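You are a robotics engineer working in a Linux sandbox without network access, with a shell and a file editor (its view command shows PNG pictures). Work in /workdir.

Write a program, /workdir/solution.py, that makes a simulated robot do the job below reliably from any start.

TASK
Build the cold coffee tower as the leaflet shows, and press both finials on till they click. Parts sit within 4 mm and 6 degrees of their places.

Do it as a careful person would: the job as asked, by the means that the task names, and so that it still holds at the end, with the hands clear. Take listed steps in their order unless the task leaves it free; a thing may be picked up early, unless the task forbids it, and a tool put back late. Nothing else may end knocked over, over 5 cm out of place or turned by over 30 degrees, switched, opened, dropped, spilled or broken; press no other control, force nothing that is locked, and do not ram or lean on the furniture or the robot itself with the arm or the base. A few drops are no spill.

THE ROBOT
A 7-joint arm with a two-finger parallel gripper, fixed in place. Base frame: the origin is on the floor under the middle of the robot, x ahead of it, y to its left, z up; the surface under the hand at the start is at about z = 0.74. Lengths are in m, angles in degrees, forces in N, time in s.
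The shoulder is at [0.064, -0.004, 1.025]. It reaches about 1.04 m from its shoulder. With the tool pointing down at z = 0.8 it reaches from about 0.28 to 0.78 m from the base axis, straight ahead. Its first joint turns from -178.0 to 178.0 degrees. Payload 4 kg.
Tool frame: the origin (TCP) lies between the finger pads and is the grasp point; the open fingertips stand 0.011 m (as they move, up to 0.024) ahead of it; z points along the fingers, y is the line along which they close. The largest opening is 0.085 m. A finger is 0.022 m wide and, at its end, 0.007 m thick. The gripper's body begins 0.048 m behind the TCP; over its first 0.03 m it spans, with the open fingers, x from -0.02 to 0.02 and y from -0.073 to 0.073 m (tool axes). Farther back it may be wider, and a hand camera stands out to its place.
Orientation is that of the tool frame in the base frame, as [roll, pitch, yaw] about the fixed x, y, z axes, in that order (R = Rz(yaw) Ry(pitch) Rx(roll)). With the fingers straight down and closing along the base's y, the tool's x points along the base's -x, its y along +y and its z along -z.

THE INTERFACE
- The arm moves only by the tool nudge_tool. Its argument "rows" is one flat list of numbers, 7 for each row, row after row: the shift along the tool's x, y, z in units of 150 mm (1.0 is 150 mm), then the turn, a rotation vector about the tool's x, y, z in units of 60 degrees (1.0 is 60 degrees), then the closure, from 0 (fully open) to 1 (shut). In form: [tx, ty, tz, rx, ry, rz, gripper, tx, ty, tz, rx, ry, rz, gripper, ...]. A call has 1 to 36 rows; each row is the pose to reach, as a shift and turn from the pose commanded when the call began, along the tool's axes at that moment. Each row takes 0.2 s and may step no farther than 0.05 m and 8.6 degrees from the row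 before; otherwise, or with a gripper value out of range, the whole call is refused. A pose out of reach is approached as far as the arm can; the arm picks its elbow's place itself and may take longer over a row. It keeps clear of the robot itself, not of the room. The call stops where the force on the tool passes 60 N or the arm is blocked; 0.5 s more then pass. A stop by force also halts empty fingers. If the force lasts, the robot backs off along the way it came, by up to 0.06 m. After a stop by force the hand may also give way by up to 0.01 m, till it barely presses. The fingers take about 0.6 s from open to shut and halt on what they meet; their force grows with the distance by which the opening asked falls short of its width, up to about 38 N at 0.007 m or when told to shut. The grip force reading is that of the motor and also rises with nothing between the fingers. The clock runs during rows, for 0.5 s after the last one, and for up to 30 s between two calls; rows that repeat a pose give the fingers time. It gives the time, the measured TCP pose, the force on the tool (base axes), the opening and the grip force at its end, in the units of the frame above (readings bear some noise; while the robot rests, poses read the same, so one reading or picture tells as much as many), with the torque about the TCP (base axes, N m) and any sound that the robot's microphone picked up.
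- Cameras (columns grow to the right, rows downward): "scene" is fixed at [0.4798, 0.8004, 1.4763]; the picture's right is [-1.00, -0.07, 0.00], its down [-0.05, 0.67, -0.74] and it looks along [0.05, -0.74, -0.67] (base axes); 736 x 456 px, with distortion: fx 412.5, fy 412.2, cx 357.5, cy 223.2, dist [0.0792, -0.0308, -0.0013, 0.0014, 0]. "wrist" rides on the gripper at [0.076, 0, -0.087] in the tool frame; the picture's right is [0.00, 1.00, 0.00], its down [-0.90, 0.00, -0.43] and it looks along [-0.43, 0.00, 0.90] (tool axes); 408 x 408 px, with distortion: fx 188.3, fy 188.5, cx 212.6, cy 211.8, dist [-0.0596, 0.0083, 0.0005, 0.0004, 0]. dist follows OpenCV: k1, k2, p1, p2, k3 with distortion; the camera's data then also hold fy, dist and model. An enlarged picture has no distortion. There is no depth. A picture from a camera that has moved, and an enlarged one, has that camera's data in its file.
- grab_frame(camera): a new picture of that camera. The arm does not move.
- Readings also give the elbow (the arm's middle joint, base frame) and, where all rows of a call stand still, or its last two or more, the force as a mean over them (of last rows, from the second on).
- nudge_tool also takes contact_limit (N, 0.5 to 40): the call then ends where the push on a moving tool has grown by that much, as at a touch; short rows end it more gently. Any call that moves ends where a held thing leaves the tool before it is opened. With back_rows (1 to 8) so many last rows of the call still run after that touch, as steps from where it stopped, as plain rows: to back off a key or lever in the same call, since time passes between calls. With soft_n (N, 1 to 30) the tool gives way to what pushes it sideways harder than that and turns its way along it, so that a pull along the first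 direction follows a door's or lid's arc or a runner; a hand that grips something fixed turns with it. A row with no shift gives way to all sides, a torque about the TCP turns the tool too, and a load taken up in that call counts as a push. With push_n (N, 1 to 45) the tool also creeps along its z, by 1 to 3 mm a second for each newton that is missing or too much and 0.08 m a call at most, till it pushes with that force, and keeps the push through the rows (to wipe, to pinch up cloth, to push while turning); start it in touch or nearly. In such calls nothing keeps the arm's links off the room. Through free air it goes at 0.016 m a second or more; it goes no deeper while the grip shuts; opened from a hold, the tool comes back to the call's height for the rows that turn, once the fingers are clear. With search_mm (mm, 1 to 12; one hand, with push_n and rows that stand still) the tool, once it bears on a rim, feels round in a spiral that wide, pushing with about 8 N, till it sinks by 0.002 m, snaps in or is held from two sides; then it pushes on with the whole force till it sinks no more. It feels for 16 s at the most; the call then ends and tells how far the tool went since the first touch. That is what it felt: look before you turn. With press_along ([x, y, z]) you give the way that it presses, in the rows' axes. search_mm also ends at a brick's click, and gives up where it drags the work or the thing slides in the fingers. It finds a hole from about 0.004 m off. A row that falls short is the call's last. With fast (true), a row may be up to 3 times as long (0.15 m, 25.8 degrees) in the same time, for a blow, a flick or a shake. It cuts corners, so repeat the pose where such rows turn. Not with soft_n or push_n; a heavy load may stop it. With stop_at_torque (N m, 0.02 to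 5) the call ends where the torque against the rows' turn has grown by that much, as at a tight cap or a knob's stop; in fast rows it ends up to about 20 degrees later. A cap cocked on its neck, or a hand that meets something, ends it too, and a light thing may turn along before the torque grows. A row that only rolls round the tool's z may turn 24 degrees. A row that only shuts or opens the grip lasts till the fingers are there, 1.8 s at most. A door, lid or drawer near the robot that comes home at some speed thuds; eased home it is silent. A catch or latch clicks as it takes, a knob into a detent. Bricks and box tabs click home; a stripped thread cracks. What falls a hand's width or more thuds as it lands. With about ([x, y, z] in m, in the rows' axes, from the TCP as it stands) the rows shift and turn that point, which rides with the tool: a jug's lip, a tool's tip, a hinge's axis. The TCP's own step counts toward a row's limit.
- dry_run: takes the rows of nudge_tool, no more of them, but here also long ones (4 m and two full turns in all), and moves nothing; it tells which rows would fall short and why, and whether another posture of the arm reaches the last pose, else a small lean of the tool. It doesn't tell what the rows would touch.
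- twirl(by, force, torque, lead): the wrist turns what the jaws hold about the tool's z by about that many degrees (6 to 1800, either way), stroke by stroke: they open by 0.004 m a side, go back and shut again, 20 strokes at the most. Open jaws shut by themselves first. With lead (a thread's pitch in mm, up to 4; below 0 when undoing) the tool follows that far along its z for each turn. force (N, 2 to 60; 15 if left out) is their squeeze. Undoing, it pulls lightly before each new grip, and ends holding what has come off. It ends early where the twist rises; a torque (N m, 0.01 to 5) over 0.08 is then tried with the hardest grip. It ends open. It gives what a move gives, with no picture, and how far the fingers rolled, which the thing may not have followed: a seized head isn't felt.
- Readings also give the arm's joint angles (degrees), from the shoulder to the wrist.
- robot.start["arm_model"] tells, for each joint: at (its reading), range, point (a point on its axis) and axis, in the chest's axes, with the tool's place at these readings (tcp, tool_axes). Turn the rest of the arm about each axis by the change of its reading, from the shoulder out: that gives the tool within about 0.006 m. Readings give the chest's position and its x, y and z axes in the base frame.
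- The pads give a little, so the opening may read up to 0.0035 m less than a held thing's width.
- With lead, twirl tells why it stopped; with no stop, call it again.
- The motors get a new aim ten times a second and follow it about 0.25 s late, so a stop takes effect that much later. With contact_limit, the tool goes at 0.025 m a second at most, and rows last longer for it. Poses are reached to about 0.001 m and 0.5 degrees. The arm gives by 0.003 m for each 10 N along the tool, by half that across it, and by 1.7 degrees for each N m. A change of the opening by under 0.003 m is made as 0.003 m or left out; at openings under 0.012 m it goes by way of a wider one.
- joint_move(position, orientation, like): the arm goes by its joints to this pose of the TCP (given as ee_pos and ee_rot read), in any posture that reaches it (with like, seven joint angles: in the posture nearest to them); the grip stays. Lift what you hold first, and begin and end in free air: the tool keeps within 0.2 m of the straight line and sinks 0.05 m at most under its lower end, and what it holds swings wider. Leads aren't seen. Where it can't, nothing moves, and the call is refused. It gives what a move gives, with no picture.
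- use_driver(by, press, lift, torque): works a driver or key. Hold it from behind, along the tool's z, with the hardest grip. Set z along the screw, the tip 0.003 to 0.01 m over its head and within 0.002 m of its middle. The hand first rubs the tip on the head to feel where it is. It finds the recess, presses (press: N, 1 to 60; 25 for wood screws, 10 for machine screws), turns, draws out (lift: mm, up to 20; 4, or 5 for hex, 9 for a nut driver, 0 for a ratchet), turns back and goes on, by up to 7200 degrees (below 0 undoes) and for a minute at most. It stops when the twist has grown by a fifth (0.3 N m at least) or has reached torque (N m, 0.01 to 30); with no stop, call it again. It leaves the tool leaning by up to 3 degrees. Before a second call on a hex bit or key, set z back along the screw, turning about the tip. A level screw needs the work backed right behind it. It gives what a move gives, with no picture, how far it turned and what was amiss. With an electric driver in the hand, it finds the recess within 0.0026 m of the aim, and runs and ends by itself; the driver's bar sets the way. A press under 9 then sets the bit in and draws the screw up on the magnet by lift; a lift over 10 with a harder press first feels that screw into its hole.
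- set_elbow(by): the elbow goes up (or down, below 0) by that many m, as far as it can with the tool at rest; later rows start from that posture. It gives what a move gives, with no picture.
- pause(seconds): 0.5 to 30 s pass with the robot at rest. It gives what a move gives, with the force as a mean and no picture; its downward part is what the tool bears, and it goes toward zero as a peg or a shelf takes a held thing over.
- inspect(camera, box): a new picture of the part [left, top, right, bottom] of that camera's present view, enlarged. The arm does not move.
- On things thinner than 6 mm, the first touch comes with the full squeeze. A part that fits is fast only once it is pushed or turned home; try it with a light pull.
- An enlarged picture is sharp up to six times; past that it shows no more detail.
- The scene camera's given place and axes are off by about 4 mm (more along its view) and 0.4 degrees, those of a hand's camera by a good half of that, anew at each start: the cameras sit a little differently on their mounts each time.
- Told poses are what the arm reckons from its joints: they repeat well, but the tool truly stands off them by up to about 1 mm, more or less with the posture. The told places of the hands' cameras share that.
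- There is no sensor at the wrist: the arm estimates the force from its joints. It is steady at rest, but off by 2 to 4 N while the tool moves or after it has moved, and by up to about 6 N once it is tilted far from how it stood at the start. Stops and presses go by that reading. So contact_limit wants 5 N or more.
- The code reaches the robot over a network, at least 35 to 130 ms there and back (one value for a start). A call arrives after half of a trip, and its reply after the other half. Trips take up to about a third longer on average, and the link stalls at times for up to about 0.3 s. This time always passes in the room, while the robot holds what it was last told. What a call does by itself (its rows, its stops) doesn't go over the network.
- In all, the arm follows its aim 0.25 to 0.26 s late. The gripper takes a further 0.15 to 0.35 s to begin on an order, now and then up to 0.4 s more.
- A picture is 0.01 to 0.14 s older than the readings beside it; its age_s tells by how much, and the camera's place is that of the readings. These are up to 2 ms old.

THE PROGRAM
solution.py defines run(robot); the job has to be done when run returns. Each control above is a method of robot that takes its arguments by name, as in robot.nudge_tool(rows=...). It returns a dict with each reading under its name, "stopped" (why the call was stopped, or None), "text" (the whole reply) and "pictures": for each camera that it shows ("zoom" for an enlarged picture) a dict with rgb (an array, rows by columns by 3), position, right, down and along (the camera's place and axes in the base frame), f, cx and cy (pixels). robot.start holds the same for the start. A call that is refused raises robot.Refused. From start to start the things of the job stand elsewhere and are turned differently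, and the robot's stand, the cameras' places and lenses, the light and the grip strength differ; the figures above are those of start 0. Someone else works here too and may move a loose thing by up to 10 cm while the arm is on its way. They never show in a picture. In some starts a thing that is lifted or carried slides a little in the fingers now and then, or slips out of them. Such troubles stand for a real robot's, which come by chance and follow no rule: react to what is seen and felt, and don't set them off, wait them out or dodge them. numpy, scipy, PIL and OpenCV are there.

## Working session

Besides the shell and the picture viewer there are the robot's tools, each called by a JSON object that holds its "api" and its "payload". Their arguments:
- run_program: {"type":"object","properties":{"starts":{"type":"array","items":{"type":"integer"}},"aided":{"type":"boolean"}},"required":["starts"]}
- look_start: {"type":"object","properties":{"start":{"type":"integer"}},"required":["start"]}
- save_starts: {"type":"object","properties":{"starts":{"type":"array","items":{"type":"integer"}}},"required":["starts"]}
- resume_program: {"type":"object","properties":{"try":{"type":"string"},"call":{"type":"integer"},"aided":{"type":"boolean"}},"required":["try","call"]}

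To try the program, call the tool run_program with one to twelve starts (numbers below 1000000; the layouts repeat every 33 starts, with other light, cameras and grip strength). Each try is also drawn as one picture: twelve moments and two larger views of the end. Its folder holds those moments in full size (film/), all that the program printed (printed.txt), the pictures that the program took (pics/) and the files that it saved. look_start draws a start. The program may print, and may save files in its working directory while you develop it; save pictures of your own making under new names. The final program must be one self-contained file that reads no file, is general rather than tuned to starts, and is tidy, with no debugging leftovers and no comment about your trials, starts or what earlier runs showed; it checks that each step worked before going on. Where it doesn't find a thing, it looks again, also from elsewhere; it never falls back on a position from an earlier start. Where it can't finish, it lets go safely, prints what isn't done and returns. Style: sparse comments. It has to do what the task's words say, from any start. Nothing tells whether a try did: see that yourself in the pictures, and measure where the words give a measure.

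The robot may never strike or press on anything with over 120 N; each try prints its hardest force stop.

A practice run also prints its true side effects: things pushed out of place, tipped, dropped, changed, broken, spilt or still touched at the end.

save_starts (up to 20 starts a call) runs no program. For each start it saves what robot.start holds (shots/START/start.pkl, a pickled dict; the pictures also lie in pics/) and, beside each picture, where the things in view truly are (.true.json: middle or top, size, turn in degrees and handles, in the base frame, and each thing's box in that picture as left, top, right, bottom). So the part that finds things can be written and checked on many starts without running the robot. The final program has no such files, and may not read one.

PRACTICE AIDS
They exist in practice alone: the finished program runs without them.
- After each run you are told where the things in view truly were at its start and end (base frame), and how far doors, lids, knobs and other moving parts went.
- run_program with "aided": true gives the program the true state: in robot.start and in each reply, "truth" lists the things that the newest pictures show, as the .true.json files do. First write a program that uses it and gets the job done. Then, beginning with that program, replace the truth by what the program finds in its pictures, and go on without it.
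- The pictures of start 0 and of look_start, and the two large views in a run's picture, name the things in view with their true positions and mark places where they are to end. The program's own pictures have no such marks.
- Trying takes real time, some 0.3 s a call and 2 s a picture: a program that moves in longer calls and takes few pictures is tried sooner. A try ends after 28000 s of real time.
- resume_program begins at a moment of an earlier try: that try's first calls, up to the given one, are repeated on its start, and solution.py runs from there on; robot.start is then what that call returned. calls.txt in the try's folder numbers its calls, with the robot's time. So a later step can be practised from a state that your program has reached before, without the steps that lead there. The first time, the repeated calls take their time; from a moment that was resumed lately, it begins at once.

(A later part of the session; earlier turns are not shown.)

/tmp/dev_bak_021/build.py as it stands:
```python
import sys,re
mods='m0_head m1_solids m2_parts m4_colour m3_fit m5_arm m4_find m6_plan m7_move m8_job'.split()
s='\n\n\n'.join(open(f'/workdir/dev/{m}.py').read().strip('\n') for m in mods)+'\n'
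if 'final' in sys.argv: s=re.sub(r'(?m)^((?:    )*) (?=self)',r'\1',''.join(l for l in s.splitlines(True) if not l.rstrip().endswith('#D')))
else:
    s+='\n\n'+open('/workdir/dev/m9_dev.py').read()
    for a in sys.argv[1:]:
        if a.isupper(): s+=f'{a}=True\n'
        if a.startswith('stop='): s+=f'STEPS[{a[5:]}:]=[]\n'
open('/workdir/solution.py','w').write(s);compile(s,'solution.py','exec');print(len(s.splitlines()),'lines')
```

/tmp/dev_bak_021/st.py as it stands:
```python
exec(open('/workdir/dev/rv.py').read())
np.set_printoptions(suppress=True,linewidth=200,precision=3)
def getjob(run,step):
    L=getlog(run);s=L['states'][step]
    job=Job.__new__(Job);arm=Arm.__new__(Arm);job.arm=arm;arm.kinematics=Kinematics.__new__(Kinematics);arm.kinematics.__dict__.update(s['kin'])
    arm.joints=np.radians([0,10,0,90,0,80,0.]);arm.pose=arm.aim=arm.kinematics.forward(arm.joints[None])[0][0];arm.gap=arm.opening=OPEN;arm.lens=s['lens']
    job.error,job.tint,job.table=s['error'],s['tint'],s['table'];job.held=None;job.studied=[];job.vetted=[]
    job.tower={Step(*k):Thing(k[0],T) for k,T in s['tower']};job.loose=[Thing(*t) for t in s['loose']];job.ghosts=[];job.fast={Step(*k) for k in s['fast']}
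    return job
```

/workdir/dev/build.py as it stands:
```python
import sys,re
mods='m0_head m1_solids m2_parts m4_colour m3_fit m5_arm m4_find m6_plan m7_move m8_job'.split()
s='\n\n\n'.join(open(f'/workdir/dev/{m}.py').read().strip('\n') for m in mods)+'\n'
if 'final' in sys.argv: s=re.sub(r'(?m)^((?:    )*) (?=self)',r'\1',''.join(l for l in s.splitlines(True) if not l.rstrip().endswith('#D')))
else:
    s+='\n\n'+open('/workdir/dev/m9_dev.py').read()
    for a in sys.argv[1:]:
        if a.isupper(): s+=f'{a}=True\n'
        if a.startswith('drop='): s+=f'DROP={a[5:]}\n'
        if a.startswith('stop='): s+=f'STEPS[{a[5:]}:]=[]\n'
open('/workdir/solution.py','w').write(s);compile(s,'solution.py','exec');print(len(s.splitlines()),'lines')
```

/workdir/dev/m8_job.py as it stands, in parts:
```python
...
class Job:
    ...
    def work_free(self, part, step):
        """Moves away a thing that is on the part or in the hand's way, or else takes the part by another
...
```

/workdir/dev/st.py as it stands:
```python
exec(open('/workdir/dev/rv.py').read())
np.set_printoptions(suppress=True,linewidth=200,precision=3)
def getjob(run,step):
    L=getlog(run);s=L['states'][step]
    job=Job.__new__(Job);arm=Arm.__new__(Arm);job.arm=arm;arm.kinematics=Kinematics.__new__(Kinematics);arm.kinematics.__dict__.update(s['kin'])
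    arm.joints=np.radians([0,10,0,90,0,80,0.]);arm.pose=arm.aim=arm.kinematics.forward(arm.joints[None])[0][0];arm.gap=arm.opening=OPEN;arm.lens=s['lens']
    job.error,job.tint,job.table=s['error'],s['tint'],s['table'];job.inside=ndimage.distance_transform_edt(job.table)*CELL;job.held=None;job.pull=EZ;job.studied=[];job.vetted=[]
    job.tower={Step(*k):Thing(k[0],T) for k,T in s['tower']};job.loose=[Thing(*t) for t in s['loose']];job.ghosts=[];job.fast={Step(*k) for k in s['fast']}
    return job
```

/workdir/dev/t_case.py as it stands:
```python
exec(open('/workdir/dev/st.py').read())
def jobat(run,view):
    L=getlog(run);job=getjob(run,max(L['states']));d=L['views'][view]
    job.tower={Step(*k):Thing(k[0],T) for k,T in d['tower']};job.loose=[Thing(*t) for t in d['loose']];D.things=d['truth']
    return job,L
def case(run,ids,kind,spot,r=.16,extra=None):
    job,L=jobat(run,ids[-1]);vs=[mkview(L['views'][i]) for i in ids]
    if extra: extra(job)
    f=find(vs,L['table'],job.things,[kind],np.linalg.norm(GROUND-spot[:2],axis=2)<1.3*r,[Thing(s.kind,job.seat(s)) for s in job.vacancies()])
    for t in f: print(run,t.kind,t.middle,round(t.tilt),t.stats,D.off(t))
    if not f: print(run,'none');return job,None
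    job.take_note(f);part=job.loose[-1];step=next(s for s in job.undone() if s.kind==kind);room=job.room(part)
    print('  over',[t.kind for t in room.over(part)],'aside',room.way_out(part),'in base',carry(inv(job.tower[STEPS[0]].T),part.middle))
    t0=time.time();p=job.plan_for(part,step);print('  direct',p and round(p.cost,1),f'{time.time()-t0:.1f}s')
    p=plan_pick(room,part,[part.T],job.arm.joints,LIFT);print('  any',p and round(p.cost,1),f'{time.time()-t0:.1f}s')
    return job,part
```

View /workdir/pics/a.png

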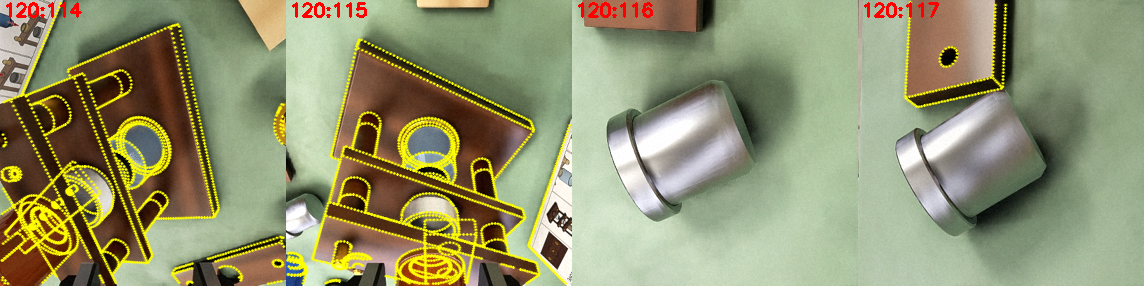

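```bash
cd /workdir; python3 dev/build.py
```

```text
2263 lines
```

{"api": "run_program", "payload": {"starts": [115,1031,1033,1064,1083,1062,1089,1078,1037,1076,1096,1015], "aided": true}}

```text
start 115: the program ran to its end; ended at 949 s after 494 calls; force stops 0; side effects: none; picture: runs/032_start115/film.png
truly, at the start (base frame, m): tower base middle [0.51, -0.02, 0.76], turned -173.0 degrees; medium post middle [0.555, 0.305, 0.812], turned -90.0 degrees; medium post middle [0.555, 0.255, 0.812], turned -90.0 degrees; tower shelf middle [0.39, 0.128, 0.746], turned 9.0 degrees; short post middle [0.597, 0.26, 0.78], turned -109.0 degrees; short post middle [0.614, 0.138, 0.78], turned -122.0 degrees; tower shelf middle [0.383, 0.273, 0.746], turned 30.0 degrees; long post middle [0.555, 0.405, 0.824], turned -90.0 degrees; long post middle [0.555, 0.355, 0.824], turned -90.0 degrees; tower shelf middle [0.565, 0.518, 0.746], turned -164.0 degrees; small carafe middle [0.327, -0.094, 0.776], turned -168.0 degrees; china funnel middle [0.28, 0.026, 0.766], turned 8.0 degrees; amber beaker middle [0.314, -0.336, 0.778], turned -76.0 degrees; grounds basket middle [0.438, -0.147, 0.768], turned 3.0 degrees; spreader disc middle [0.67, -0.335, 0.748], turned 113.0 degrees; drip valve middle [0.425, -0.395, 0.764], turned 2.0 degrees
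truly, at the end (base frame, m): tower base middle [0.51, -0.02, 0.76], turned -173.0 degrees; medium post middle [0.579, -0.012, 0.822], turned -7.0 degrees; medium post middle [0.441, -0.028, 0.822], turned -97.0 degrees; tower shelf middle [0.51, -0.019, 0.92], turned 7.0 degrees; short post middle [0.579, -0.012, 0.904], turned -119.0 degrees; short post middle [0.441, -0.028, 0.904], turned -125.0 degrees; tower shelf middle [0.51, -0.02, 0.858], turned 7.0 degrees; long post middle [0.579, -0.012, 0.998], turned -167.0 degrees; long post middle [0.441, -0.028, 0.998], turned -169.0 degrees; tower shelf middle [0.51, -0.021, 1.047], turned -173.0 degrees; small carafe middle [0.509, -0.02, 0.798], turned -133.0 degrees; china funnel middle [0.509, -0.02, 0.864], turned -33.0 degrees; amber beaker middle [0.511, -0.019, 0.949], turned 5.0 degrees; grounds basket middle [0.51, -0.019, 0.971], turned 2.0 degrees; spreader disc middle [0.509, -0.019, 1.001], turned 135.0 degrees; drip valve middle [0.51, -0.02, 1.05], turned 8.0 degrees
medium post: stopped in row 4: the held thing left the tool; the commanded pose is now the measured one
basket: stopped in row 4: the held thing left the tool; the commanded pose is now the measured one
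basket: stopped in row 6: the held thing left the tool; the commanded pose is now the measured one

start 1031: the program ran to its end; ended at 850 s after 446 calls; force stops 0; side effects: none; picture: runs/032_start1031/film.png
truly, at the start (base frame, m): tower base middle [0.509, 0.031, 0.76], turned 5.0 degrees; medium post middle [0.608, 0.335, 0.812], turned -87.0 degrees; medium post middle [0.61, 0.285, 0.812], turned -87.0 degrees; tower shelf middle [0.442, 0.189, 0.746], turned 2.0 degrees; short post middle [0.563, 0.3, 0.751], turned 176.0 degrees; short post middle [0.55, 0.139, 0.751], turned 119.0 degrees; tower shelf middle [0.423, 0.284, 0.746], turned 2.0 degrees; long post middle [0.603, 0.434, 0.824], turned -87.0 degrees; long post middle [0.605, 0.384, 0.824], turned -87.0 degrees; tower shelf middle [0.462, 0.379, 0.746], turned 4.0 degrees; small carafe middle [0.445, -0.293, 0.776], turned -163.0 degrees; china funnel middle [0.342, -0.275, 0.766], turned -55.0 degrees; amber beaker middle [0.469, -0.21, 0.767], turned 93.0 degrees; grounds basket middle [0.346, -0.012, 0.768], turned -114.0 degrees; spreader disc middle [0.74, -0.352, 0.748], turned -171.0 degrees; drip valve middle [0.563, -0.463, 0.764], turned 109.0 degrees
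truly, at the end (base frame, m): tower base middle [0.509, 0.031, 0.76], turned 5.0 degrees; medium post middle [0.579, 0.037, 0.822], turned -90.0 degrees; medium post middle [0.439, 0.025, 0.822], turned -84.0 degrees; tower shelf middle [0.51, 0.031, 0.92], turned 5.0 degrees; short post middle [0.579, 0.037, 0.904], turned -93.0 degrees; short post middle [0.439, 0.024, 0.904], turned 47.0 degrees; tower shelf middle [0.509, 0.031, 1.047], turned 5.0 degrees; long post middle [0.579, 0.037, 0.998], turned -134.0 degrees; long post middle [0.439, 0.024, 0.998], turned -117.0 degrees; tower shelf middle [0.509, 0.031, 0.858], turned 5.0 degrees; small carafe middle [0.509, 0.032, 0.798], turned -157.0 degrees; china funnel middle [0.51, 0.032, 0.864], turned 153.0 degrees; amber beaker middle [0.51, 0.032, 0.949], turned -70.0 degrees; grounds basket middle [0.51, 0.033, 0.971], turned -48.0 degrees; spreader disc middle [0.51, 0.033, 1.001], turned -152.0 degrees; drip valve middle [0.51, 0.032, 1.05], turned -161.0 degrees
funnel: stopped in row 7: the held thing left the tool; the commanded pose is now the measured one

start 1033: the program ran to its end; ended at 770 s after 434 calls; force stops 0; side effects: none; picture: runs/032_start1033/film.png
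truly, at the start (base frame, m): tower base middle [0.632, 0.078, 0.76], turned 4.0 degrees; medium post middle [0.653, 0.345, 0.812], turned -96.0 degrees; medium post middle [0.648, 0.296, 0.812], turned -96.0 degrees; tower shelf middle [0.426, 0.008, 0.746], turned 83.0 degrees; short post middle [0.513, 0.416, 0.792], turned 129.0 degrees; short post middle [0.386, 0.119, 0.78], turned 10.0 degrees; tower shelf middle [0.49, 0.345, 0.746], turned 0.0 degrees; long post middle [0.664, 0.445, 0.824], turned -96.0 degrees; long post middle [0.659, 0.395, 0.824], turned -96.0 degrees; tower shelf middle [0.47, 0.441, 0.746], turned -12.0 degrees; small carafe middle [0.394, -0.135, 0.776], turned -172.0 degrees; china funnel middle [0.846, -0.284, 0.766], turned 38.0 degrees; amber beaker middle [0.416, 0.056, 0.79], turned -174.0 degrees; grounds basket middle [0.789, -0.157, 0.768], turned -92.0 degrees; spreader disc middle [0.51, -0.414, 0.748], turned 76.0 degrees; drip valve middle [0.429, -0.347, 0.764], turned -35.0 degrees
truly, at the end (base frame, m): tower base middle [0.632, 0.078, 0.76], turned 4.0 degrees; medium post middle [0.701, 0.083, 0.822], turned -120.0 degrees; medium post middle [0.562, 0.074, 0.822], turned -147.0 degrees; tower shelf middle [0.632, 0.079, 1.047], turned 4.0 degrees; short post middle [0.562, 0.074, 0.904], turned 95.0 degrees; short post middle [0.701, 0.083, 0.904], turned 30.0 degrees; tower shelf middle [0.631, 0.079, 0.858], turned 4.0 degrees; long post middle [0.701, 0.083, 0.998], turned -137.0 degrees; long post middle [0.562, 0.074, 0.998], turned -127.0 degrees; tower shelf middle [0.632, 0.079, 0.92], turned 4.0 degrees; small carafe middle [0.632, 0.08, 0.798], turned -137.0 degrees; china funnel middle [0.631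, 0.079, 0.864], turned 34.0 degrees; amber beaker middle [0.631, 0.079, 0.949], turned 140.0 degrees; grounds basket middle [0.631, 0.078, 0.971], turned -31.0 degrees; spreader disc middle [0.632, 0.079, 1.001], turned 128.0 degrees; drip valve middle [0.632, 0.08, 1.05], turned 18.0 degrees
disc: the disc is not where it was

start 1064: the program ran to its end; ended at 832 s after 425 calls; force stops 0; side effects: none; picture: runs/032_start1064/film.png
truly, at the start (base frame, m): tower base middle [0.509, 0.031, 0.76], turned 5.0 degrees; medium post middle [0.608, 0.334, 0.812], turned -87.0 degrees; medium post middle [0.61, 0.284, 0.812], turned -87.0 degrees; tower shelf middle [0.442, 0.189, 0.746], turned 2.0 degrees; short post middle [0.563, 0.3, 0.751], turned 176.0 degrees; short post middle [0.55, 0.139, 0.751], turned 119.0 degrees; tower shelf middle [0.423, 0.284, 0.746], turned 2.0 degrees; long post middle [0.603, 0.434, 0.824], turned -87.0 degrees; long post middle [0.605, 0.384, 0.824], turned -87.0 degrees; tower shelf middle [0.462, 0.379, 0.746], turned 4.0 degrees; small carafe middle [0.445, -0.293, 0.776], turned -163.0 degrees; china funnel middle [0.342, -0.275, 0.766], turned -55.0 degrees; amber beaker middle [0.469, -0.211, 0.767], turned 93.0 degrees; grounds basket middle [0.346, -0.012, 0.768], turned -114.0 degrees; spreader disc middle [0.74, -0.352, 0.748], turned -171.0 degrees; drip valve middle [0.563, -0.463, 0.764], turned 109.0 degrees
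truly, at the end (base frame, m): tower base middle [0.509, 0.031, 0.76], turned 5.0 degrees; medium post middle [0.579, 0.037, 0.822], turned -95.0 degrees; medium post middle [0.439, 0.024, 0.822], turned -64.0 degrees; tower shelf middle [0.509, 0.03, 0.858], turned 5.0 degrees; short post middle [0.578, 0.037, 0.904], turned -6.0 degrees; short post middle [0.439, 0.024, 0.904], turned 47.0 degrees; tower shelf middle [0.508, 0.03, 1.047], turned 5.0 degrees; long post middle [0.578, 0.037, 0.998], turned -124.0 degrees; long post middle [0.439, 0.024, 0.998], turned -141.0 degrees; tower shelf middle [0.509, 0.03, 0.92], turned 5.0 degrees; small carafe middle [0.508, 0.031, 0.798], turned -90.0 degrees; china funnel middle [0.508, 0.03, 0.864], turned -46.0 degrees; amber beaker middle [0.509, 0.03, 0.949], turned -81.0 degrees; grounds basket middle [0.508, 0.031, 0.971], turned -95.0 degrees; spreader disc middle [0.508, 0.031, 1.001], turned 134.0 degrees; drip valve middle [0.508, 0.031, 1.05], turned 114.0 degrees

start 1083: the program ran to its end; ended at 782 s after 413 calls; force stops 0; side effects: none; picture: runs/032_start1083/film.png
truly, at the start (base frame, m): tower base middle [0.497, -0.119, 0.76], turned -87.0 degrees; medium post middle [0.65, 0.167, 0.812], turned -83.0 degrees; medium post middle [0.657, 0.118, 0.812], turned -83.0 degrees; tower shelf middle [0.425, 0.041, 0.746], turned 3.0 degrees; short post middle [0.301, -0.041, 0.78], turned 5.0 degrees; short post middle [0.372, 0.051, 0.792], turned 172.0 degrees; tower shelf middle [0.66, 0.391, 0.746], turned 159.0 degrees; long post middle [0.638, 0.266, 0.824], turned -83.0 degrees; long post middle [0.644, 0.217, 0.824], turned -83.0 degrees; tower shelf middle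 [0.409, 0.195, 0.746], turned -72.0 degrees; small carafe middle [0.416, -0.491, 0.776], turned -79.0 degrees; china funnel middle [0.361, -0.388, 0.766], turned -10.0 degrees; amber beaker middle [0.727, -0.31, 0.767], turned -91.0 degrees; grounds basket middle [0.51, -0.415, 0.768], turned -87.0 degrees; spreader disc middle [0.353, -0.229, 0.748], turned -57.0 degrees; drip valve middle [0.497, -0.281, 0.764], turned -110.0 degrees
truly, at the end (base frame, m): tower base middle [0.497, -0.119, 0.76], turned -87.0 degrees; medium post middle [0.494, -0.049, 0.822], turned -76.0 degrees; medium post middle [0.5, -0.189, 0.822], turned -88.0 degrees; tower shelf middle [0.497, -0.119, 1.047], turned -87.0 degrees; short post middle [0.494, -0.049, 0.904], turned -32.0 degrees; tower shelf middle [0.496, -0.119, 0.92], turned 93.0 degrees; long post middle [0.493, -0.049, 0.998], turned -148.0 degrees; long post middle [0.5, -0.188, 0.998], turned -86.0 degrees; tower shelf middle [0.497, -0.119, 0.858], turned -87.0 degrees; small carafe middle [0.496, -0.119, 0.798], turned -68.0 degrees; china funnel middle [0.496, -0.119, 0.864], turned -6.0 degrees; amber beaker middle [0.495, -0.12, 0.949], turned 4.0 degrees; grounds basket middle [0.496, -0.12, 0.971], turned -42.0 degrees; spreader disc middle [0.496, -0.12, 1.001], turned -53.0 degrees; drip valve middle [0.496, -0.12, 1.05], turned -113.0 degrees; water flask middle [0.496, -0.12, 1.1], turned 138.0 degrees

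start 1062: the program ran to its end; ended at 787 s after 428 calls; force stops 0; side effects: none; picture: runs/032_start1062/film.png
truly, at the start (base frame, m): tower base middle [0.442, -0.061, 0.76], turned 2.0 degrees; medium post middle [0.549, 0.21, 0.812], turned -92.0 degrees; medium post middle [0.547, 0.16, 0.812], turned -92.0 degrees; tower shelf middle [0.39, 0.071, 0.746], turned 0.0 degrees; short post middle [0.582, -0.142, 0.78], turned -41.0 degrees; short post middle [0.64, 0.351, 0.78], turned -9.0 degrees; tower shelf middle [0.401, 0.152, 0.746], turned -1.0 degrees; long post middle [0.552, 0.31, 0.824], turned -92.0 degrees; long post middle [0.55, 0.26, 0.824], turned -92.0 degrees; tower shelf middle [0.387, 0.228, 0.746], turned -1.0 degrees; small carafe middle [0.288, -0.236, 0.776], turned 57.0 degrees; china funnel middle [0.283, -0.143, 0.766], turned 133.0 degrees; amber beaker middle [0.541, -0.29, 0.795], turned 68.0 degrees; grounds basket middle [0.396, -0.282, 0.768], turned 170.0 degrees; spreader disc middle [0.305, -0.342, 0.748], turned -176.0 degrees; drip valve middle [0.391, -0.388, 0.764], turned -129.0 degrees
truly, at the end (base frame, m): tower base middle [0.442, -0.061, 0.76], turned 2.0 degrees; medium post middle [0.512, -0.059, 0.822], turned -121.0 degrees; medium post middle [0.372, -0.064, 0.822], turned -159.0 degrees; tower shelf middle [0.442, -0.062, 0.858], turned 2.0 degrees; short post middle [0.372, -0.064, 0.904], turned -16.0 degrees; short post middle [0.512, -0.059, 0.904], turned -62.0 degrees; tower shelf middle [0.442, -0.062, 1.047], turned 2.0 degrees; long post middle [0.513, -0.059, 0.998], turned -164.0 degrees; long post middle [0.373, -0.064, 0.998], turned -164.0 degrees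; tower shelf middle [0.442, -0.062, 0.92], turned 2.0 degrees; small carafe middle [0.441, -0.061, 0.798], turned 53.0 degrees; china funnel middle [0.441, -0.062, 0.864], turned 125.0 degrees; amber beaker middle [0.441, -0.062, 0.949], turned 62.0 degrees; grounds basket middle [0.44, -0.062, 0.971], turned -144.0 degrees; spreader disc middle [0.44, -0.062, 1.001], turned -83.0 degrees; drip valve middle [0.441, -0.063, 1.05], turned -57.0 degrees
funnel: the fingers missed the funnel

start 1089: the program ran to its end; ended at 711 s after 386 calls; force stops 0; side effects: none; picture: runs/032_start1089/film.png
truly, at the start (base frame, m): tower base middle [0.542, -0.046, 0.76], turned -9.0 degrees; medium post middle [0.647, 0.235, 0.812], turned -90.0 degrees; medium post middle [0.647, 0.185, 0.812], turned -90.0 degrees; tower shelf middle [0.498, 0.133, 0.746], turned -165.0 degrees; short post middle [0.541, 0.339, 0.792], turned 34.0 degrees; short post middle [0.739, 0.103, 0.78], turned 125.0 degrees; tower shelf middle [0.446, 0.248, 0.746], turned -14.0 degrees; long post middle [0.646, 0.335, 0.824], turned -90.0 degrees; long post middle [0.647, 0.285, 0.824], turned -90.0 degrees; tower shelf middle [0.501, 0.347, 0.746], turned -3.0 degrees; small carafe middle [0.454, -0.193, 0.776], turned 86.0 degrees; china funnel middle [0.686, -0.52, 0.766], turned 62.0 degrees; amber beaker middle [0.735, -0.358, 0.778], turned 59.0 degrees; grounds basket middle [0.402, -0.354, 0.768], turned -168.0 degrees; spreader disc middle [0.544, -0.482, 0.748], turned -54.0 degrees; drip valve middle [0.547, -0.268, 0.764], turned 29.0 degrees
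truly, at the end (base frame, m): tower base middle [0.542, -0.046, 0.76], turned -9.0 degrees; medium post middle [0.473, -0.036, 0.822], turned -97.0 degrees; medium post middle [0.611, -0.057, 0.822], turned -97.0 degrees; tower shelf middle [0.541, -0.046, 0.858], turned 171.0 degrees; short post middle [0.611, -0.057, 0.904], turned 20.0 degrees; short post middle [0.473, -0.036, 0.904], turned 89.0 degrees; tower shelf middle [0.542, -0.046, 0.92], turned -8.0 degrees; long post middle [0.473, -0.036, 0.998], turned -88.0 degrees; long post middle [0.611, -0.056, 0.998], turned -143.0 degrees; tower shelf middle [0.542, -0.046, 1.047], turned -8.0 degrees; small carafe middle [0.541, -0.047, 0.798], turned 98.0 degrees; china funnel middle [0.541, -0.045, 0.864], turned 61.0 degrees; amber beaker middle [0.542, -0.045, 0.949], turned 133.0 degrees; grounds basket middle [0.543, -0.046, 0.971], turned -161.0 degrees; spreader disc middle [0.544, -0.046, 1.001], turned 27.0 degrees; drip valve middle [0.542, -0.045, 1.05], turned 84.0 degrees

start 1078: the program ran to its end; ended at 758 s after 404 calls; force stops 0; side effects: none; picture: runs/032_start1078/film.png
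truly, at the start (base frame, m): tower base middle [0.567, -0.106, 0.76], turned 5.0 degrees; medium post middle [0.591, 0.173, 0.812], turned -89.0 degrees; medium post middle [0.591, 0.123, 0.812], turned -89.0 degrees; tower shelf middle [0.38, 0.045, 0.746], turned 117.0 degrees; short post middle [0.595, 0.527, 0.78], turned 122.0 degrees; short post middle [0.634, 0.202, 0.78], turned -17.0 degrees; tower shelf middle [0.401, 0.28, 0.746], turned 19.0 degrees; long post middle [0.59, 0.273, 0.824], turned -89.0 degrees; long post middle [0.59, 0.223, 0.824], turned -89.0 degrees; tower shelf middle [0.501, 0.483, 0.746], turned -147.0 degrees; small carafe middle [0.356, -0.231, 0.776], turned 89.0 degrees; china funnel middle [0.781, -0.454, 0.766], turned -16.0 degrees; amber beaker middle [0.588, -0.547, 0.778], turned 111.0 degrees; grounds basket middle [0.51, -0.242, 0.768], turned -91.0 degrees; spreader disc middle [0.454, -0.343, 0.748], turned 72.0 degrees; drip valve middle [0.66, -0.356, 0.756], turned -89.0 degrees
truly, at the end (base frame, m): tower base middle [0.567, -0.106, 0.76], turned 5.0 degrees; medium post middle [0.637, -0.101, 0.822], turned -101.0 degrees; medium post middle [0.498, -0.112, 0.822], turned -95.0 degrees; tower shelf middle [0.568, -0.107, 1.047], turned -175.0 degrees; short post middle [0.498, -0.112, 0.904], turned 26.0 degrees; short post middle [0.637, -0.101, 0.904], turned -40.0 degrees; tower shelf middle [0.567, -0.106, 0.858], turned 5.0 degrees; long post middle [0.637, -0.101, 0.998], turned -154.0 degrees; long post middle [0.498, -0.112, 0.998], turned -151.0 degrees; tower shelf middle [0.568, -0.106, 0.92], turned -175.0 degrees; small carafe middle [0.567, -0.105, 0.798], turned 89.0 degrees; china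 funnel middle [0.567, -0.106, 0.864], turned 35.0 degrees; amber beaker middle [0.567, -0.105, 0.949], turned 108.0 degrees; grounds basket middle [0.567, -0.105, 0.971], turned -104.0 degrees; spreader disc middle [0.567, -0.106, 1.001], turned 107.0 degrees; drip valve middle [0.568, -0.106, 1.05], turned -147.0 degrees

start 1037: the program ran to its end; ended at 715 s after 398 calls; force stops 0; side effects: none; picture: runs/032_start1037/film.png
truly, at the start (base frame, m): tower base middle [0.387, -0.07, 0.76], turned 166.0 degrees; medium post middle [0.609, 0.263, 0.812], turned -96.0 degrees; medium post middle [0.604, 0.214, 0.812], turned -96.0 degrees; tower shelf middle [0.395, 0.097, 0.746], turned 12.0 degrees; short post middle [0.266, 0.104, 0.78], turned -25.0 degrees; short post middle [0.419, 0.353, 0.792], turned 136.0 degrees; tower shelf middle [0.338, 0.203, 0.746], turned 6.0 degrees; long post middle [0.619, 0.363, 0.824], turned -96.0 degrees; long post middle [0.614, 0.313, 0.824], turned -96.0 degrees; tower shelf middle [0.445, 0.328, 0.746], turned -23.0 degrees; small carafe middle [0.592, -0.013, 0.776], turned 165.0 degrees; china funnel middle [0.462, -0.24, 0.766], turned -75.0 degrees; amber beaker middle [0.466, -0.465, 0.778], turned -85.0 degrees; grounds basket middle [0.346, -0.234, 0.768], turned -93.0 degrees; spreader disc middle [0.654, -0.323, 0.748], turned -69.0 degrees; drip valve middle [0.659, -0.208, 0.764], turned 166.0 degrees
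truly, at the end (base frame, m): tower base middle [0.387, -0.07, 0.76], turned 166.0 degrees; medium post middle [0.319, -0.053, 0.822], turned -80.0 degrees; medium post middle [0.454, -0.086, 0.822], turned -172.0 degrees; tower shelf middle [0.387, -0.069, 0.858], turned -14.0 degrees; short post middle [0.319, -0.053, 0.904], turned -19.0 degrees; short post middle [0.454, -0.086, 0.904], turned 40.0 degrees; tower shelf middle [0.386, -0.069, 1.047], turned -14.0 degrees; long post middle [0.319, -0.053, 0.998], turned 160.0 degrees; long post middle [0.454, -0.086, 0.998], turned -169.0 degrees; tower shelf middle [0.387, -0.069, 0.92], turned -14.0 degrees; small carafe middle [0.386, -0.068, 0.798], turned -179.0 degrees; china funnel middle [0.387, -0.068, 0.864], turned -67.0 degrees; amber beaker middle [0.387, -0.068, 0.949], turned -89.0 degrees; grounds basket middle [0.386, -0.068, 0.971], turned -50.0 degrees; spreader disc middle [0.386, -0.068, 1.001], turned -8.0 degrees; drip valve middle [0.386, -0.068, 1.05], turned -140.0 degrees
medium post: the medium post slipped out

start 1076: the program ran to its end; ended at 962 s after 506 calls; force stops 0; side effects: none; picture: runs/032_start1076/film.png
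truly, at the start (base frame, m): tower base middle [0.458, 0.083, 0.76], turned -92.0 degrees; medium post middle [0.592, 0.412, 0.812], turned -91.0 degrees; medium post middle [0.591, 0.362, 0.812], turned -91.0 degrees; tower shelf middle [0.435, 0.261, 0.746], turned 179.0 degrees; short post middle [0.295, 0.233, 0.78], turned -68.0 degrees; short post middle [0.551, 0.493, 0.78], turned 108.0 degrees; tower shelf middle [0.415, 0.336, 0.746], turned -1.0 degrees; long post middle [0.594, 0.512, 0.824], turned -91.0 degrees; long post middle [0.593, 0.462, 0.824], turned -91.0 degrees; tower shelf middle [0.388, 0.468, 0.746], turned 143.0 degrees; small carafe middle [0.303, 0.095, 0.776], turned 146.0 degrees; china funnel middle [0.622, -0.091, 0.766], turned -118.0 degrees; amber beaker middle [0.468, -0.321, 0.778], turned 16.0 degrees; grounds basket middle [0.706, -0.275, 0.768], turned -8.0 degrees; spreader disc middle [0.404, -0.153, 0.748], turned 10.0 degrees; drip valve middle [0.753, -0.176, 0.764], turned 127.0 degrees
truly, at the end (base frame, m): tower base middle [0.458, 0.083, 0.76], turned -92.0 degrees; medium post middle [0.46, 0.153, 0.822], turned -81.0 degrees; medium post middle [0.456, 0.014, 0.822], turned -77.0 degrees; tower shelf middle [0.458, 0.083, 0.92], turned 89.0 degrees; short post middle [0.456, 0.014, 0.904], turned -64.0 degrees; short post middle [0.46, 0.153, 0.904], turned 63.0 degrees; tower shelf middle [0.458, 0.083, 1.047], turned -92.0 degrees; long post middle [0.46, 0.153, 0.998], turned -69.0 degrees; long post middle [0.456, 0.014, 0.998], turned -89.0 degrees; tower shelf middle [0.458, 0.083, 0.858], turned 88.0 degrees; small carafe middle [0.457, 0.084, 0.798], turned 107.0 degrees; china funnel middle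 [0.458, 0.082, 0.864], turned -71.0 degrees; amber beaker middle [0.458, 0.083, 0.949], turned 21.0 degrees; grounds basket middle [0.458, 0.083, 0.971], turned 22.0 degrees; spreader disc middle [0.457, 0.083, 1.001], turned 83.0 degrees; drip valve middle [0.457, 0.083, 1.05], turned -142.0 degrees
carafe: stopped in row 6: the held thing left the tool; the commanded pose is now the measured one
shelf: stopped in row 4: the held thing left the tool; the commanded pose is now the measured one
basket: the held thing left the tool; the commanded pose is now the measured one
basket: something has been moved
basket: the tower is not as it was

start 1096: the program ran to its end; ended at 774 s after 422 calls; force stops 0; side effects: none; picture: runs/032_start1096/film.png
truly, at the start (base frame, m): tower base middle [0.52, -0.11, 0.76], turned -90.0 degrees; medium post middle [0.626, 0.214, 0.812], turned -79.0 degrees; medium post middle [0.636, 0.165, 0.812], turned -79.0 degrees; tower shelf middle [0.411, 0.071, 0.746], turned 168.0 degrees; short post middle [0.43, 0.335, 0.78], turned -54.0 degrees; short post middle [0.511, 0.15, 0.78], turned -163.0 degrees; tower shelf middle [0.37, -0.081, 0.746], turned -65.0 degrees; long post middle [0.607, 0.312, 0.824], turned -79.0 degrees; long post middle [0.617, 0.263, 0.824], turned -79.0 degrees; tower shelf middle [0.391, 0.175, 0.746], turned -2.0 degrees; small carafe middle [0.492, -0.32, 0.776], turned -91.0 degrees; china funnel middle [0.681, -0.214, 0.766], turned -158.0 degrees; amber beaker middle [0.417, -0.488, 0.778], turned -153.0 degrees; grounds basket middle [0.468, -0.619, 0.768], turned -35.0 degrees; spreader disc middle [0.382, -0.541, 0.748], turned 103.0 degrees; drip valve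 middle [0.748, -0.468, 0.764], turned -64.0 degrees
truly, at the end (base frame, m): tower base middle [0.52, -0.11, 0.76], turned -90.0 degrees; medium post middle [0.52, -0.04, 0.822], turned -73.0 degrees; medium post middle [0.52, -0.18, 0.822], turned -89.0 degrees; tower shelf middle [0.519, -0.111, 0.92], turned 90.0 degrees; short post middle [0.52, -0.04, 0.904], turned -55.0 degrees; short post middle [0.52, -0.18, 0.904], turned 159.0 degrees; tower shelf middle [0.519, -0.11, 1.047], turned -90.0 degrees; long post middle [0.52, -0.04, 0.998], turned -141.0 degrees; long post middle [0.52, -0.18, 0.998], turned -154.0 degrees; tower shelf middle [0.519, -0.11, 0.858], turned -90.0 degrees; small carafe middle [0.519, -0.109, 0.798], turned -84.0 degrees; china funnel middle [0.519, -0.109, 0.864], turned -110.0 degrees; amber beaker middle [0.519, -0.11, 0.949], turned -139.0 degrees; grounds basket middle [0.519, -0.111, 0.971], turned 53.0 degrees; spreader disc middle [0.519, -0.11, 1.001], turned -176.0 degrees; drip valve middle [0.519, -0.11, 1.05], turned -26.0 degrees
shelf: the shelf is not where it was
shelf: stopped in row 6: the held thing left the tool; the commanded pose is now the measured one

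start 1015: the program ran to its end; ended at 785 s after 445 calls; force stops 0; side effects: none; picture: runs/032_start1015/film.png
truly, at the start (base frame, m): tower base middle [0.51, 0.101, 0.76], turned -94.0 degrees; medium post middle [0.638, 0.434, 0.812], turned -83.0 degrees; medium post middle [0.644, 0.385, 0.812], turned -83.0 degrees; tower shelf middle [0.355, 0.005, 0.746], turned 109.0 degrees; short post middle [0.355, 0.134, 0.78], turned -79.0 degrees; short post middle [0.524, 0.506, 0.78], turned 179.0 degrees; tower shelf middle [0.477, 0.265, 0.746], turned 1.0 degrees; long post middle [0.625, 0.534, 0.824], turned -83.0 degrees; long post middle [0.631, 0.484, 0.824], turned -83.0 degrees; tower shelf middle [0.464, 0.446, 0.746], turned 93.0 degrees; small carafe middle [0.392, -0.318, 0.776], turned 3.0 degrees; china funnel middle [0.636, -0.007, 0.766], turned 151.0 degrees; amber beaker middle [0.645, 0.104, 0.778], turned 108.0 degrees; grounds basket middle [0.754, -0.237, 0.768], turned -57.0 degrees; spreader disc middle [0.49, -0.083, 0.748], turned 146.0 degrees; drip valve middle [0.6, -0.409, 0.764], turned 5.0 degrees
truly, at the end (base frame, m): tower base middle [0.51, 0.101, 0.76], turned -94.0 degrees; medium post middle [0.515, 0.171, 0.822], turned -55.0 degrees; medium post middle [0.505, 0.031, 0.822], turned -74.0 degrees; tower shelf middle [0.51, 0.101, 1.047], turned 86.0 degrees; short post middle [0.505, 0.031, 0.904], turned 149.0 degrees; tower shelf middle [0.511, 0.101, 0.92], turned -94.0 degrees; long post middle [0.515, 0.171, 0.998], turned -95.0 degrees; long post middle [0.505, 0.032, 0.998], turned -77.0 degrees; tower shelf middle [0.51, 0.101, 0.858], turned 86.0 degrees; small carafe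 middle [0.511, 0.102, 0.798], turned 33.0 degrees; china funnel middle [0.51, 0.102, 0.864], turned 154.0 degrees; amber beaker middle [0.512, 0.102, 0.949], turned 92.0 degrees; grounds basket middle [0.511, 0.102, 0.971], turned -1.0 degrees; spreader disc middle [0.512, 0.101, 1.001], turned -157.0 degrees; drip valve middle [0.511, 0.102, 1.05], turned 94.0 degrees; water flask middle [0.512, 0.102, 1.1], turned 84.0 degrees
long post: the long post slipped out
long post: stopped in row 6: the held thing left the tool; the commanded pose is now the measured one
finial: the held thing left the tool; the commanded pose is now the measured one
```

```bash
cd /workdir; cat dev/sum.sh; bash dev/sum.sh 032 8 | cut -c1-170
```

```text
for d in runs/$1_start*; do echo "== ${d#*_start} $(grep -E '^[0-9]+ END' $d/log.txt)"; grep -E "TROUBLE|text|STUCK|Trace|Error|False|moved|absent|search" $d/log.txt | grep -v "heard: snap$" | grep -v "TROUBLE.*left the tool" | sed 's/; the commanded pose is now the measured one//' | cut -c1-150 | uniq -f1 | head -${2:-12}; done
== 1015 785 END 20 2 real 1518 cpu 119
442 TROUBLE the long post slipped out
462  text: stopped in row 6: the held thing left the tool
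620  text: stopped: the held thing left the tool
== 1031 850 END 20 2 real 1697 cpu 158
241  text: stopped in row 7: the held thing left the tool
== 1033 770 END 20 2 real 1527 cpu 109
392 TROUBLE the disc is not where it was
575  pressed [-0.4 0.2 -2.2] [-1.5 0. 14.1] False
631  pressed [-0.3 0.7 0.4] [-1.2 -0.8 12.1] False
650  pressed top [-0.3 0.6 1. ] [-1.7 -0.4 14.2] False lean 15
== 1037 715 END 20 2 real 1418 cpu 106
110 TROUBLE the medium post slipped out
== 1062 787 END 20 2 real 1550 cpu 147
125  moved early finial
259 TROUBLE the fingers missed the funnel
== 1064 832 END 20 2 real 1643 cpu 149
330  absent shelf [0.423 0.283 0.746] 4.08 4166
== 1076 962 END 20 2 real 1777 cpu 155
107  text: stopped in row 6: the held thing left the tool
352  text: stopped in row 4: the held thing left the tool
446  text: stopped: the held thing left the tool
469  absent valve [ 0.753 -0.176 0.764] 2.34 170
469 TROUBLE something has been moved
504 TROUBLE the tower is not as it was
766  pressed [ 1.1 0.8 -2.1] [-0.8 -1.8 17.1] False
== 1078 758 END 20 2 real 1483 cpu 123
577  pressed [ 0.7 -1.4 -2.1] [ 0.3 -0.3 13.6] False
== 1083 781 END 20 2 real 1549 cpu 116
== 1089 711 END 20 2 real 1417 cpu 128
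== 1096 774 END 20 2 real 1462 cpu 105
168 TROUBLE the shelf is not where it was
187  text: stopped in row 6: the held thing left the tool
== 115 948 END 20 2 real 1836 cpu 175
114  text: stopped in row 4: the held thing left the tool
517  text: stopped in row 6: the held thing left the tool
```

```bash
cd /workdir; grep -h "pressed" runs/032_start*/log.txt | cut -c1-100 | awk '{printf "%s; ", $0} END{print ""}' | cut -c1-2500; echo; sed -n '/^56[0-9] /,/^68[0-9] /p' runs/032_start1033/calls_log.txt | grep -B3 -A3 "pressed" | cut -c1-190; echo; sed -n '/^446 /,/^53[0-9] /p' runs/032_start1076/log.txt | cut -c1-170
```

```text
586  pressed [-0.1 0.3 1.9] [-4.3 1.3 25.6] True; 674  pressed [-0.1 -0.7 -0.3] [ 1.1 1.3 26.4] True; 694  pressed [-0.4 0.2 -3.3] [-3. -8.8 20.7] True; 736  pressed [-0.6 -0.4 -0.7] [-3.4 -7.3 19.5] True; 575  pressed [-0.4 0.2 -2.2] [-1.5 0. 14.1] False; 592  pressed top [-0.1 0.1 -0.1] [-2.3 -0.8 17.2] True lean 0; 631  pressed [-0.3 0.7 0.4] [-1.2 -0.8 12.1] False; 650  pressed top [-0.3 0.6 1. ] [-1.7 -0.4 14.2] False lean 15; 660  pressed top [-0.2 0.3 0.8] [-0.9 -0.7 14.3] True lean 15; 562  pressed [ 0.4 -0.6 -4.8] [-0.7 -0.8 19.1] True; 601  pressed [-0.5 -0.3 -3.9] [-0.1 -2.1 20.7] True; 635  pressed [ 0.3 -0.3 -2.5] [ 0.8 2.8 19.4] True; 678  pressed [-0.2 -0.7 -0.2] [ 5.4 1.9 25.8] True; 674  pressed [-0.3 -0.5 -4. ] [-0.9 -1.5 17.5] True; 714  pressed [ 0.1 -0.4 -0.7] [-1. -2.3 16.9] True; 766  pressed [ 1.1 0.8 -2.1] [-0.8 -1.8 17.1] False; 781  pressed top [ 1. -0.5 -0.5] [-0.8 0.4 20.8] True lean 0; 824  pressed [-0.3 -0.3 -2.8] [-1. -0.2 23.3] True; 577  pressed [ 0.7 -1.4 -2.1] [ 0.3 -0.3 13.6] False; 592  pressed top [ 0.6 -0.4 -0.2] [-2.2 1.8 18.8] True lean 0; 632  pressed [-0.2 -1.5 -0.5] [-0.5 2.3 14.8] True; 618  pressed [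 0.1 0.1 -3.2] [ 0.7 0.4 19.8] True; 661  pressed [-0. -0.1 -2.6] [-2.2 1.9 23.6] True; 554  pressed [ 0.3 -0.4 -0.5] [ 0. -0.7 16.7] True; 594  pressed [ 0. 0.2 -3.8] [-0.9 -1.5 18.8] True; 607  pressed [0.4 0.3 1.3] [ 3.5 -1. 25.4] True; 652  pressed [-0.3 -0.5 -0. ] [-1.7 2.2 24.7] True; 779  pressed [ 0.2 -0.3 -2.1] [ 1.5 -2.4 20.9] True; 823  pressed [0.4 0. 0. ] [ 0.5 -0.1 21.9] True; 

573  call 18 rows 8 err (-2.7 0.3 -1.3 -0.2 -0.2 -0.3) F [-0.2 0. 5.6] gap 0.022 q [-26. 43. -4. 72. -54. 101. -56.] [0.564 0.057 1.078]
573  inserted [-0.3 -0.1 1. ] [-0.2 0. 5.6] None
575  call 9 rows 35 err (-8.2 0.4 -3.4 -0.1 -0.7 -0.7) F [-1.5 0. 14.1] gap 0.022 q [-26. 43. -4. 72. -54. 101. -56.] [0.564 0.057 1.074]
575  pressed [-0.4 0.2 -2.2] [-1.5 0. 14.1] False
576  call 2 rows err (-0.3 -0.1 -0.3 0.1 -0.0 -0.0) F [-0.8 0.3 0.8] gap 0.022 q [-26. 43. -4. 72. -54. 101. -56.] [0.564 0.057 1.075]
577  call 1 rows err (-0.0 -0.1 -0.1 -0.0 -0.0 -0.0) F [-1. 0.6 -0.9] gap 0.036 q [-26. 43. -4. 72. -54. 101. -56.] [0.564 0.057 1.075]
579  call 5 rows err (-0.2 -0.0 0.0 0.0 0.0 -0.0) F [-1.2 0.9 -2.5] gap 0.036 q [-28. 44. -4. 68. -54. 105. -57.] [0.566 0.03 1.087]
--
588  call 1 rows err (0.5 -0.0 0.2 -0.0 0.0 -0.1) F [-1.5 0.2 0.5] gap 0.0 q [ 8. 28. -1. 56. 0. 96. -39.] [0.563 0.075 1.12 ]
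592  text: heard: snap
592  call 15 rows 36 err (-0.2 -0.0 -11.9 0.4 0.6 -0.1) F [-2.3 -0.8 17.2] gap 0.0 q [ 8. 27. -1. 60. 0. 92. -39.] [0.563 0.076 1.108]
592  pressed top [-0.1 0.1 -0.1] [-2.3 -0.8 17.2] True lean 0
594  call 6 rows err (-0.2 0.4 -0.2 0.0 0.1 -0.1) F [-2. -0.3 -1.8] gap 0.0 q [ 8. 28. -1. 54. 0. 98. -38.] [0.562 0.075 1.134]
596  call 0 rows err (-0.7 -0.4 0.1 0.1 0.0 -0.0) F [-1.2 -0.7 -0.8] gap 0.0 q [ 21. 21. 3. 50. 7. 104. -62.] [0.519 0.12 1.211]
596  view 85
--
629  call 18 rows 8 err (-3.0 0.5 -1.0 0.0 -0.2 -0.3) F [-0.3 0.9 2.9] gap 0.022 q [-25. 54. -8. 61. -69. 91. -64.] [0.698 0.068 1.076]
629  inserted [-0.5 -0.3 1.1] [-0.3 0.9 2.9] None
631  call 9 rows 35 err (-11.3 0.5 -1.8 0.0 -0.7 -0.4) F [-1.2 -0.8 12.1] gap 0.022 q [-25. 54. -8. 61. -70. 91. -64.] [0.698 0.069 1.076]
631  pressed [-0.3 0.7 0.4] [-1.2 -0.8 12.1] False
632  call 2 rows err (-0.2 0.2 -0.3 -0.1 0.0 0.1) F [-0.1 0. -0.6] gap 0.022 q [-25. 54. -8. 61. -70. 91. -64.] [0.698 0.069 1.076]
634  call 1 rows err (-0.1 0.1 -0.2 0.0 0.0 0.1) F [ 0. 0.2 -1.4] gap 0.036 q [-25. 54. -8. 61. -70. 91. -64.] [0.698 0.069 1.076]
635  call 5 rows err (-0.4 0.1 -0.1 0.0 0.0 0.0) F [-1.1 1.3 -2.4] gap 0.036 q [-28. 55. -8. 59. -69. 94. -65.] [0.692 0.04 1.082]
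--
646  call 4 rows err (-0.3 0.0 -0.1 -0.1 0.0 -0.1) F [-0.4 -0.9 -0.4] gap 0.0 q [ 8. 37. 0. 40. 2. 88. -8.] [0.694 0.08 1.132]
647  call 1 rows err (-0.3 0.1 -0.1 -0.1 -0.1 -0.1) F [ 0.2 -0.1 -0.9] gap 0.0 q [ 8. 37. 0. 43. 2. 86. -8.] [0.694 0.08 1.12 ]
650  call 15 rows 36 err (3.1 -0.6 -12.7 0.1 0.9 -0.1) F [-1.7 -0.4 14.2] gap 0.0 q [ 8. 35. 0. 48. 2. 81. -8.] [0.694 0.081 1.108]
650  pressed top [-0.3 0.6 1. ] [-1.7 -0.4 14.2] False lean 15
652  call 6 rows err (0.6 0.0 0.6 -0.1 -0.1 -0.1) F [-1. -0.6 -0.8] gap 0.0 q [ 8. 37. 0. 40. 2. 88. -8.] [0.695 0.08 1.132]
654  call 0 rows err (0.4 0.1 0.2 -0.2 0.0 0.2) F [-0.6 -0.8 -0.5] gap 0.0 q [ 21. 23. 1. 55. 17. 86. -17.] [0.612 0.107 1.193]
654  view 90
--
657  call 1 rows err (-0.0 -0.4 -1.2 -0.0 0.1 0.1) F [-0.2 -0.6 0.1] gap 0.0 q [ 8. 37. -2. 42. 4. 86. -9.] [0.696 0.084 1.121]
660  text: heard: snap
660  call 15 rows 36 err (3.1 -0.3 -12.5 -0.1 1.0 0.2) F [-0.9 -0.7 14.3] gap 0.0 q [ 8. 36. -2. 47. 4. 81. -9.] [0.696 0.084 1.108]
660  pressed top [-0.2 0.3 0.8] [-0.9 -0.7 14.3] True lean 15
662  call 6 rows err (-0.3 0.0 0.5 -0.0 -0.0 0.1) F [-0.7 -0.3 -1. ] gap 0.0 q [ 8. 38. -2. 39. 3. 88. -9.] [0.696 0.084 1.132]
664  call 0 rows err (0.2 0.3 -0.2 0.0 0.3 -0.0) F [-0.3 0. 0. ] gap 0.0 q [ 22. 23. 2. 55. 17. 86. -17.] [0.614 0.11 1.194]
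664  view 91

446  text: stopped: the held thing left the tool; the commanded pose is now the measured one
446 TROUBLE the held thing left the tool; the commanded pose is now the measured one
447  seek ['basket'] [ 0.699 -0.162 0.76 ] 0.16
451  found basket [ 0.728 -0.248 0.765] 84 0.35 stray 1.35 1.04 2036
451  seek ['basket'] [ 0.728 -0.248 0.765] 0.06772978640549164
458  found basket [ 0.728 -0.248 0.765] 84 0.26 1.51 1.12 14886
458  take basket c5.3 lean 78 [-2. 9. 62.] q [-29. 72. -2. 33. -14. 71. -33.]
469  absent valve [ 0.753 -0.176 0.764] 2.34 170
469 TROUBLE something has been moved
469  seek ['valve'] [ 0.753 -0.176 0.76 ] 0.16
474  found valve [ 0.77 -0.185 0.756] 53 0.35 3.73 0.22 1484
474  take basket c5.3 lean 78 [-2. 9. 62.] q [-29. 72. -2. 33. -14. 71. -33.]
484  relocate basket [ 0.2 0.7 -0. ] 1.1deg v75 true(0.4 -0.6 0.7) tilt 84/85
486  relocate basket [-0.4 0.7 -0.8] 1.1deg v76 true(0.8 -1.3 1.5) tilt 84/84
504  put c1.3 q [ 52. 47. 3. 94. 52. 100. -147.]
504  grip s0.25 best s0.25 (-0.2 0.2 0.0 -0.0 0.1 -0.1) v77 true(-0.1 1.0 0.9) tilt 0/0
504  tower (0.2 -0.2 -0.0 -0.1) [ 0.1 -0.3] beak0.13/270 shel0.14/92 funn0.02/24 shor0.00/0 shel0.00/0
504 TROUBLE the tower is not as it was
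514  grip s0.29 best s0.29 (-0.9 0.0 0.7 0.0 -0.1 0.0) v78 true(1.0 -1.1 1.0) tilt 85/85
536 POSTURE [ -65. 9. -1. 112. -40. 88. -114.] [ -60. 9. 5. 112. -41. 89. -113.]
```

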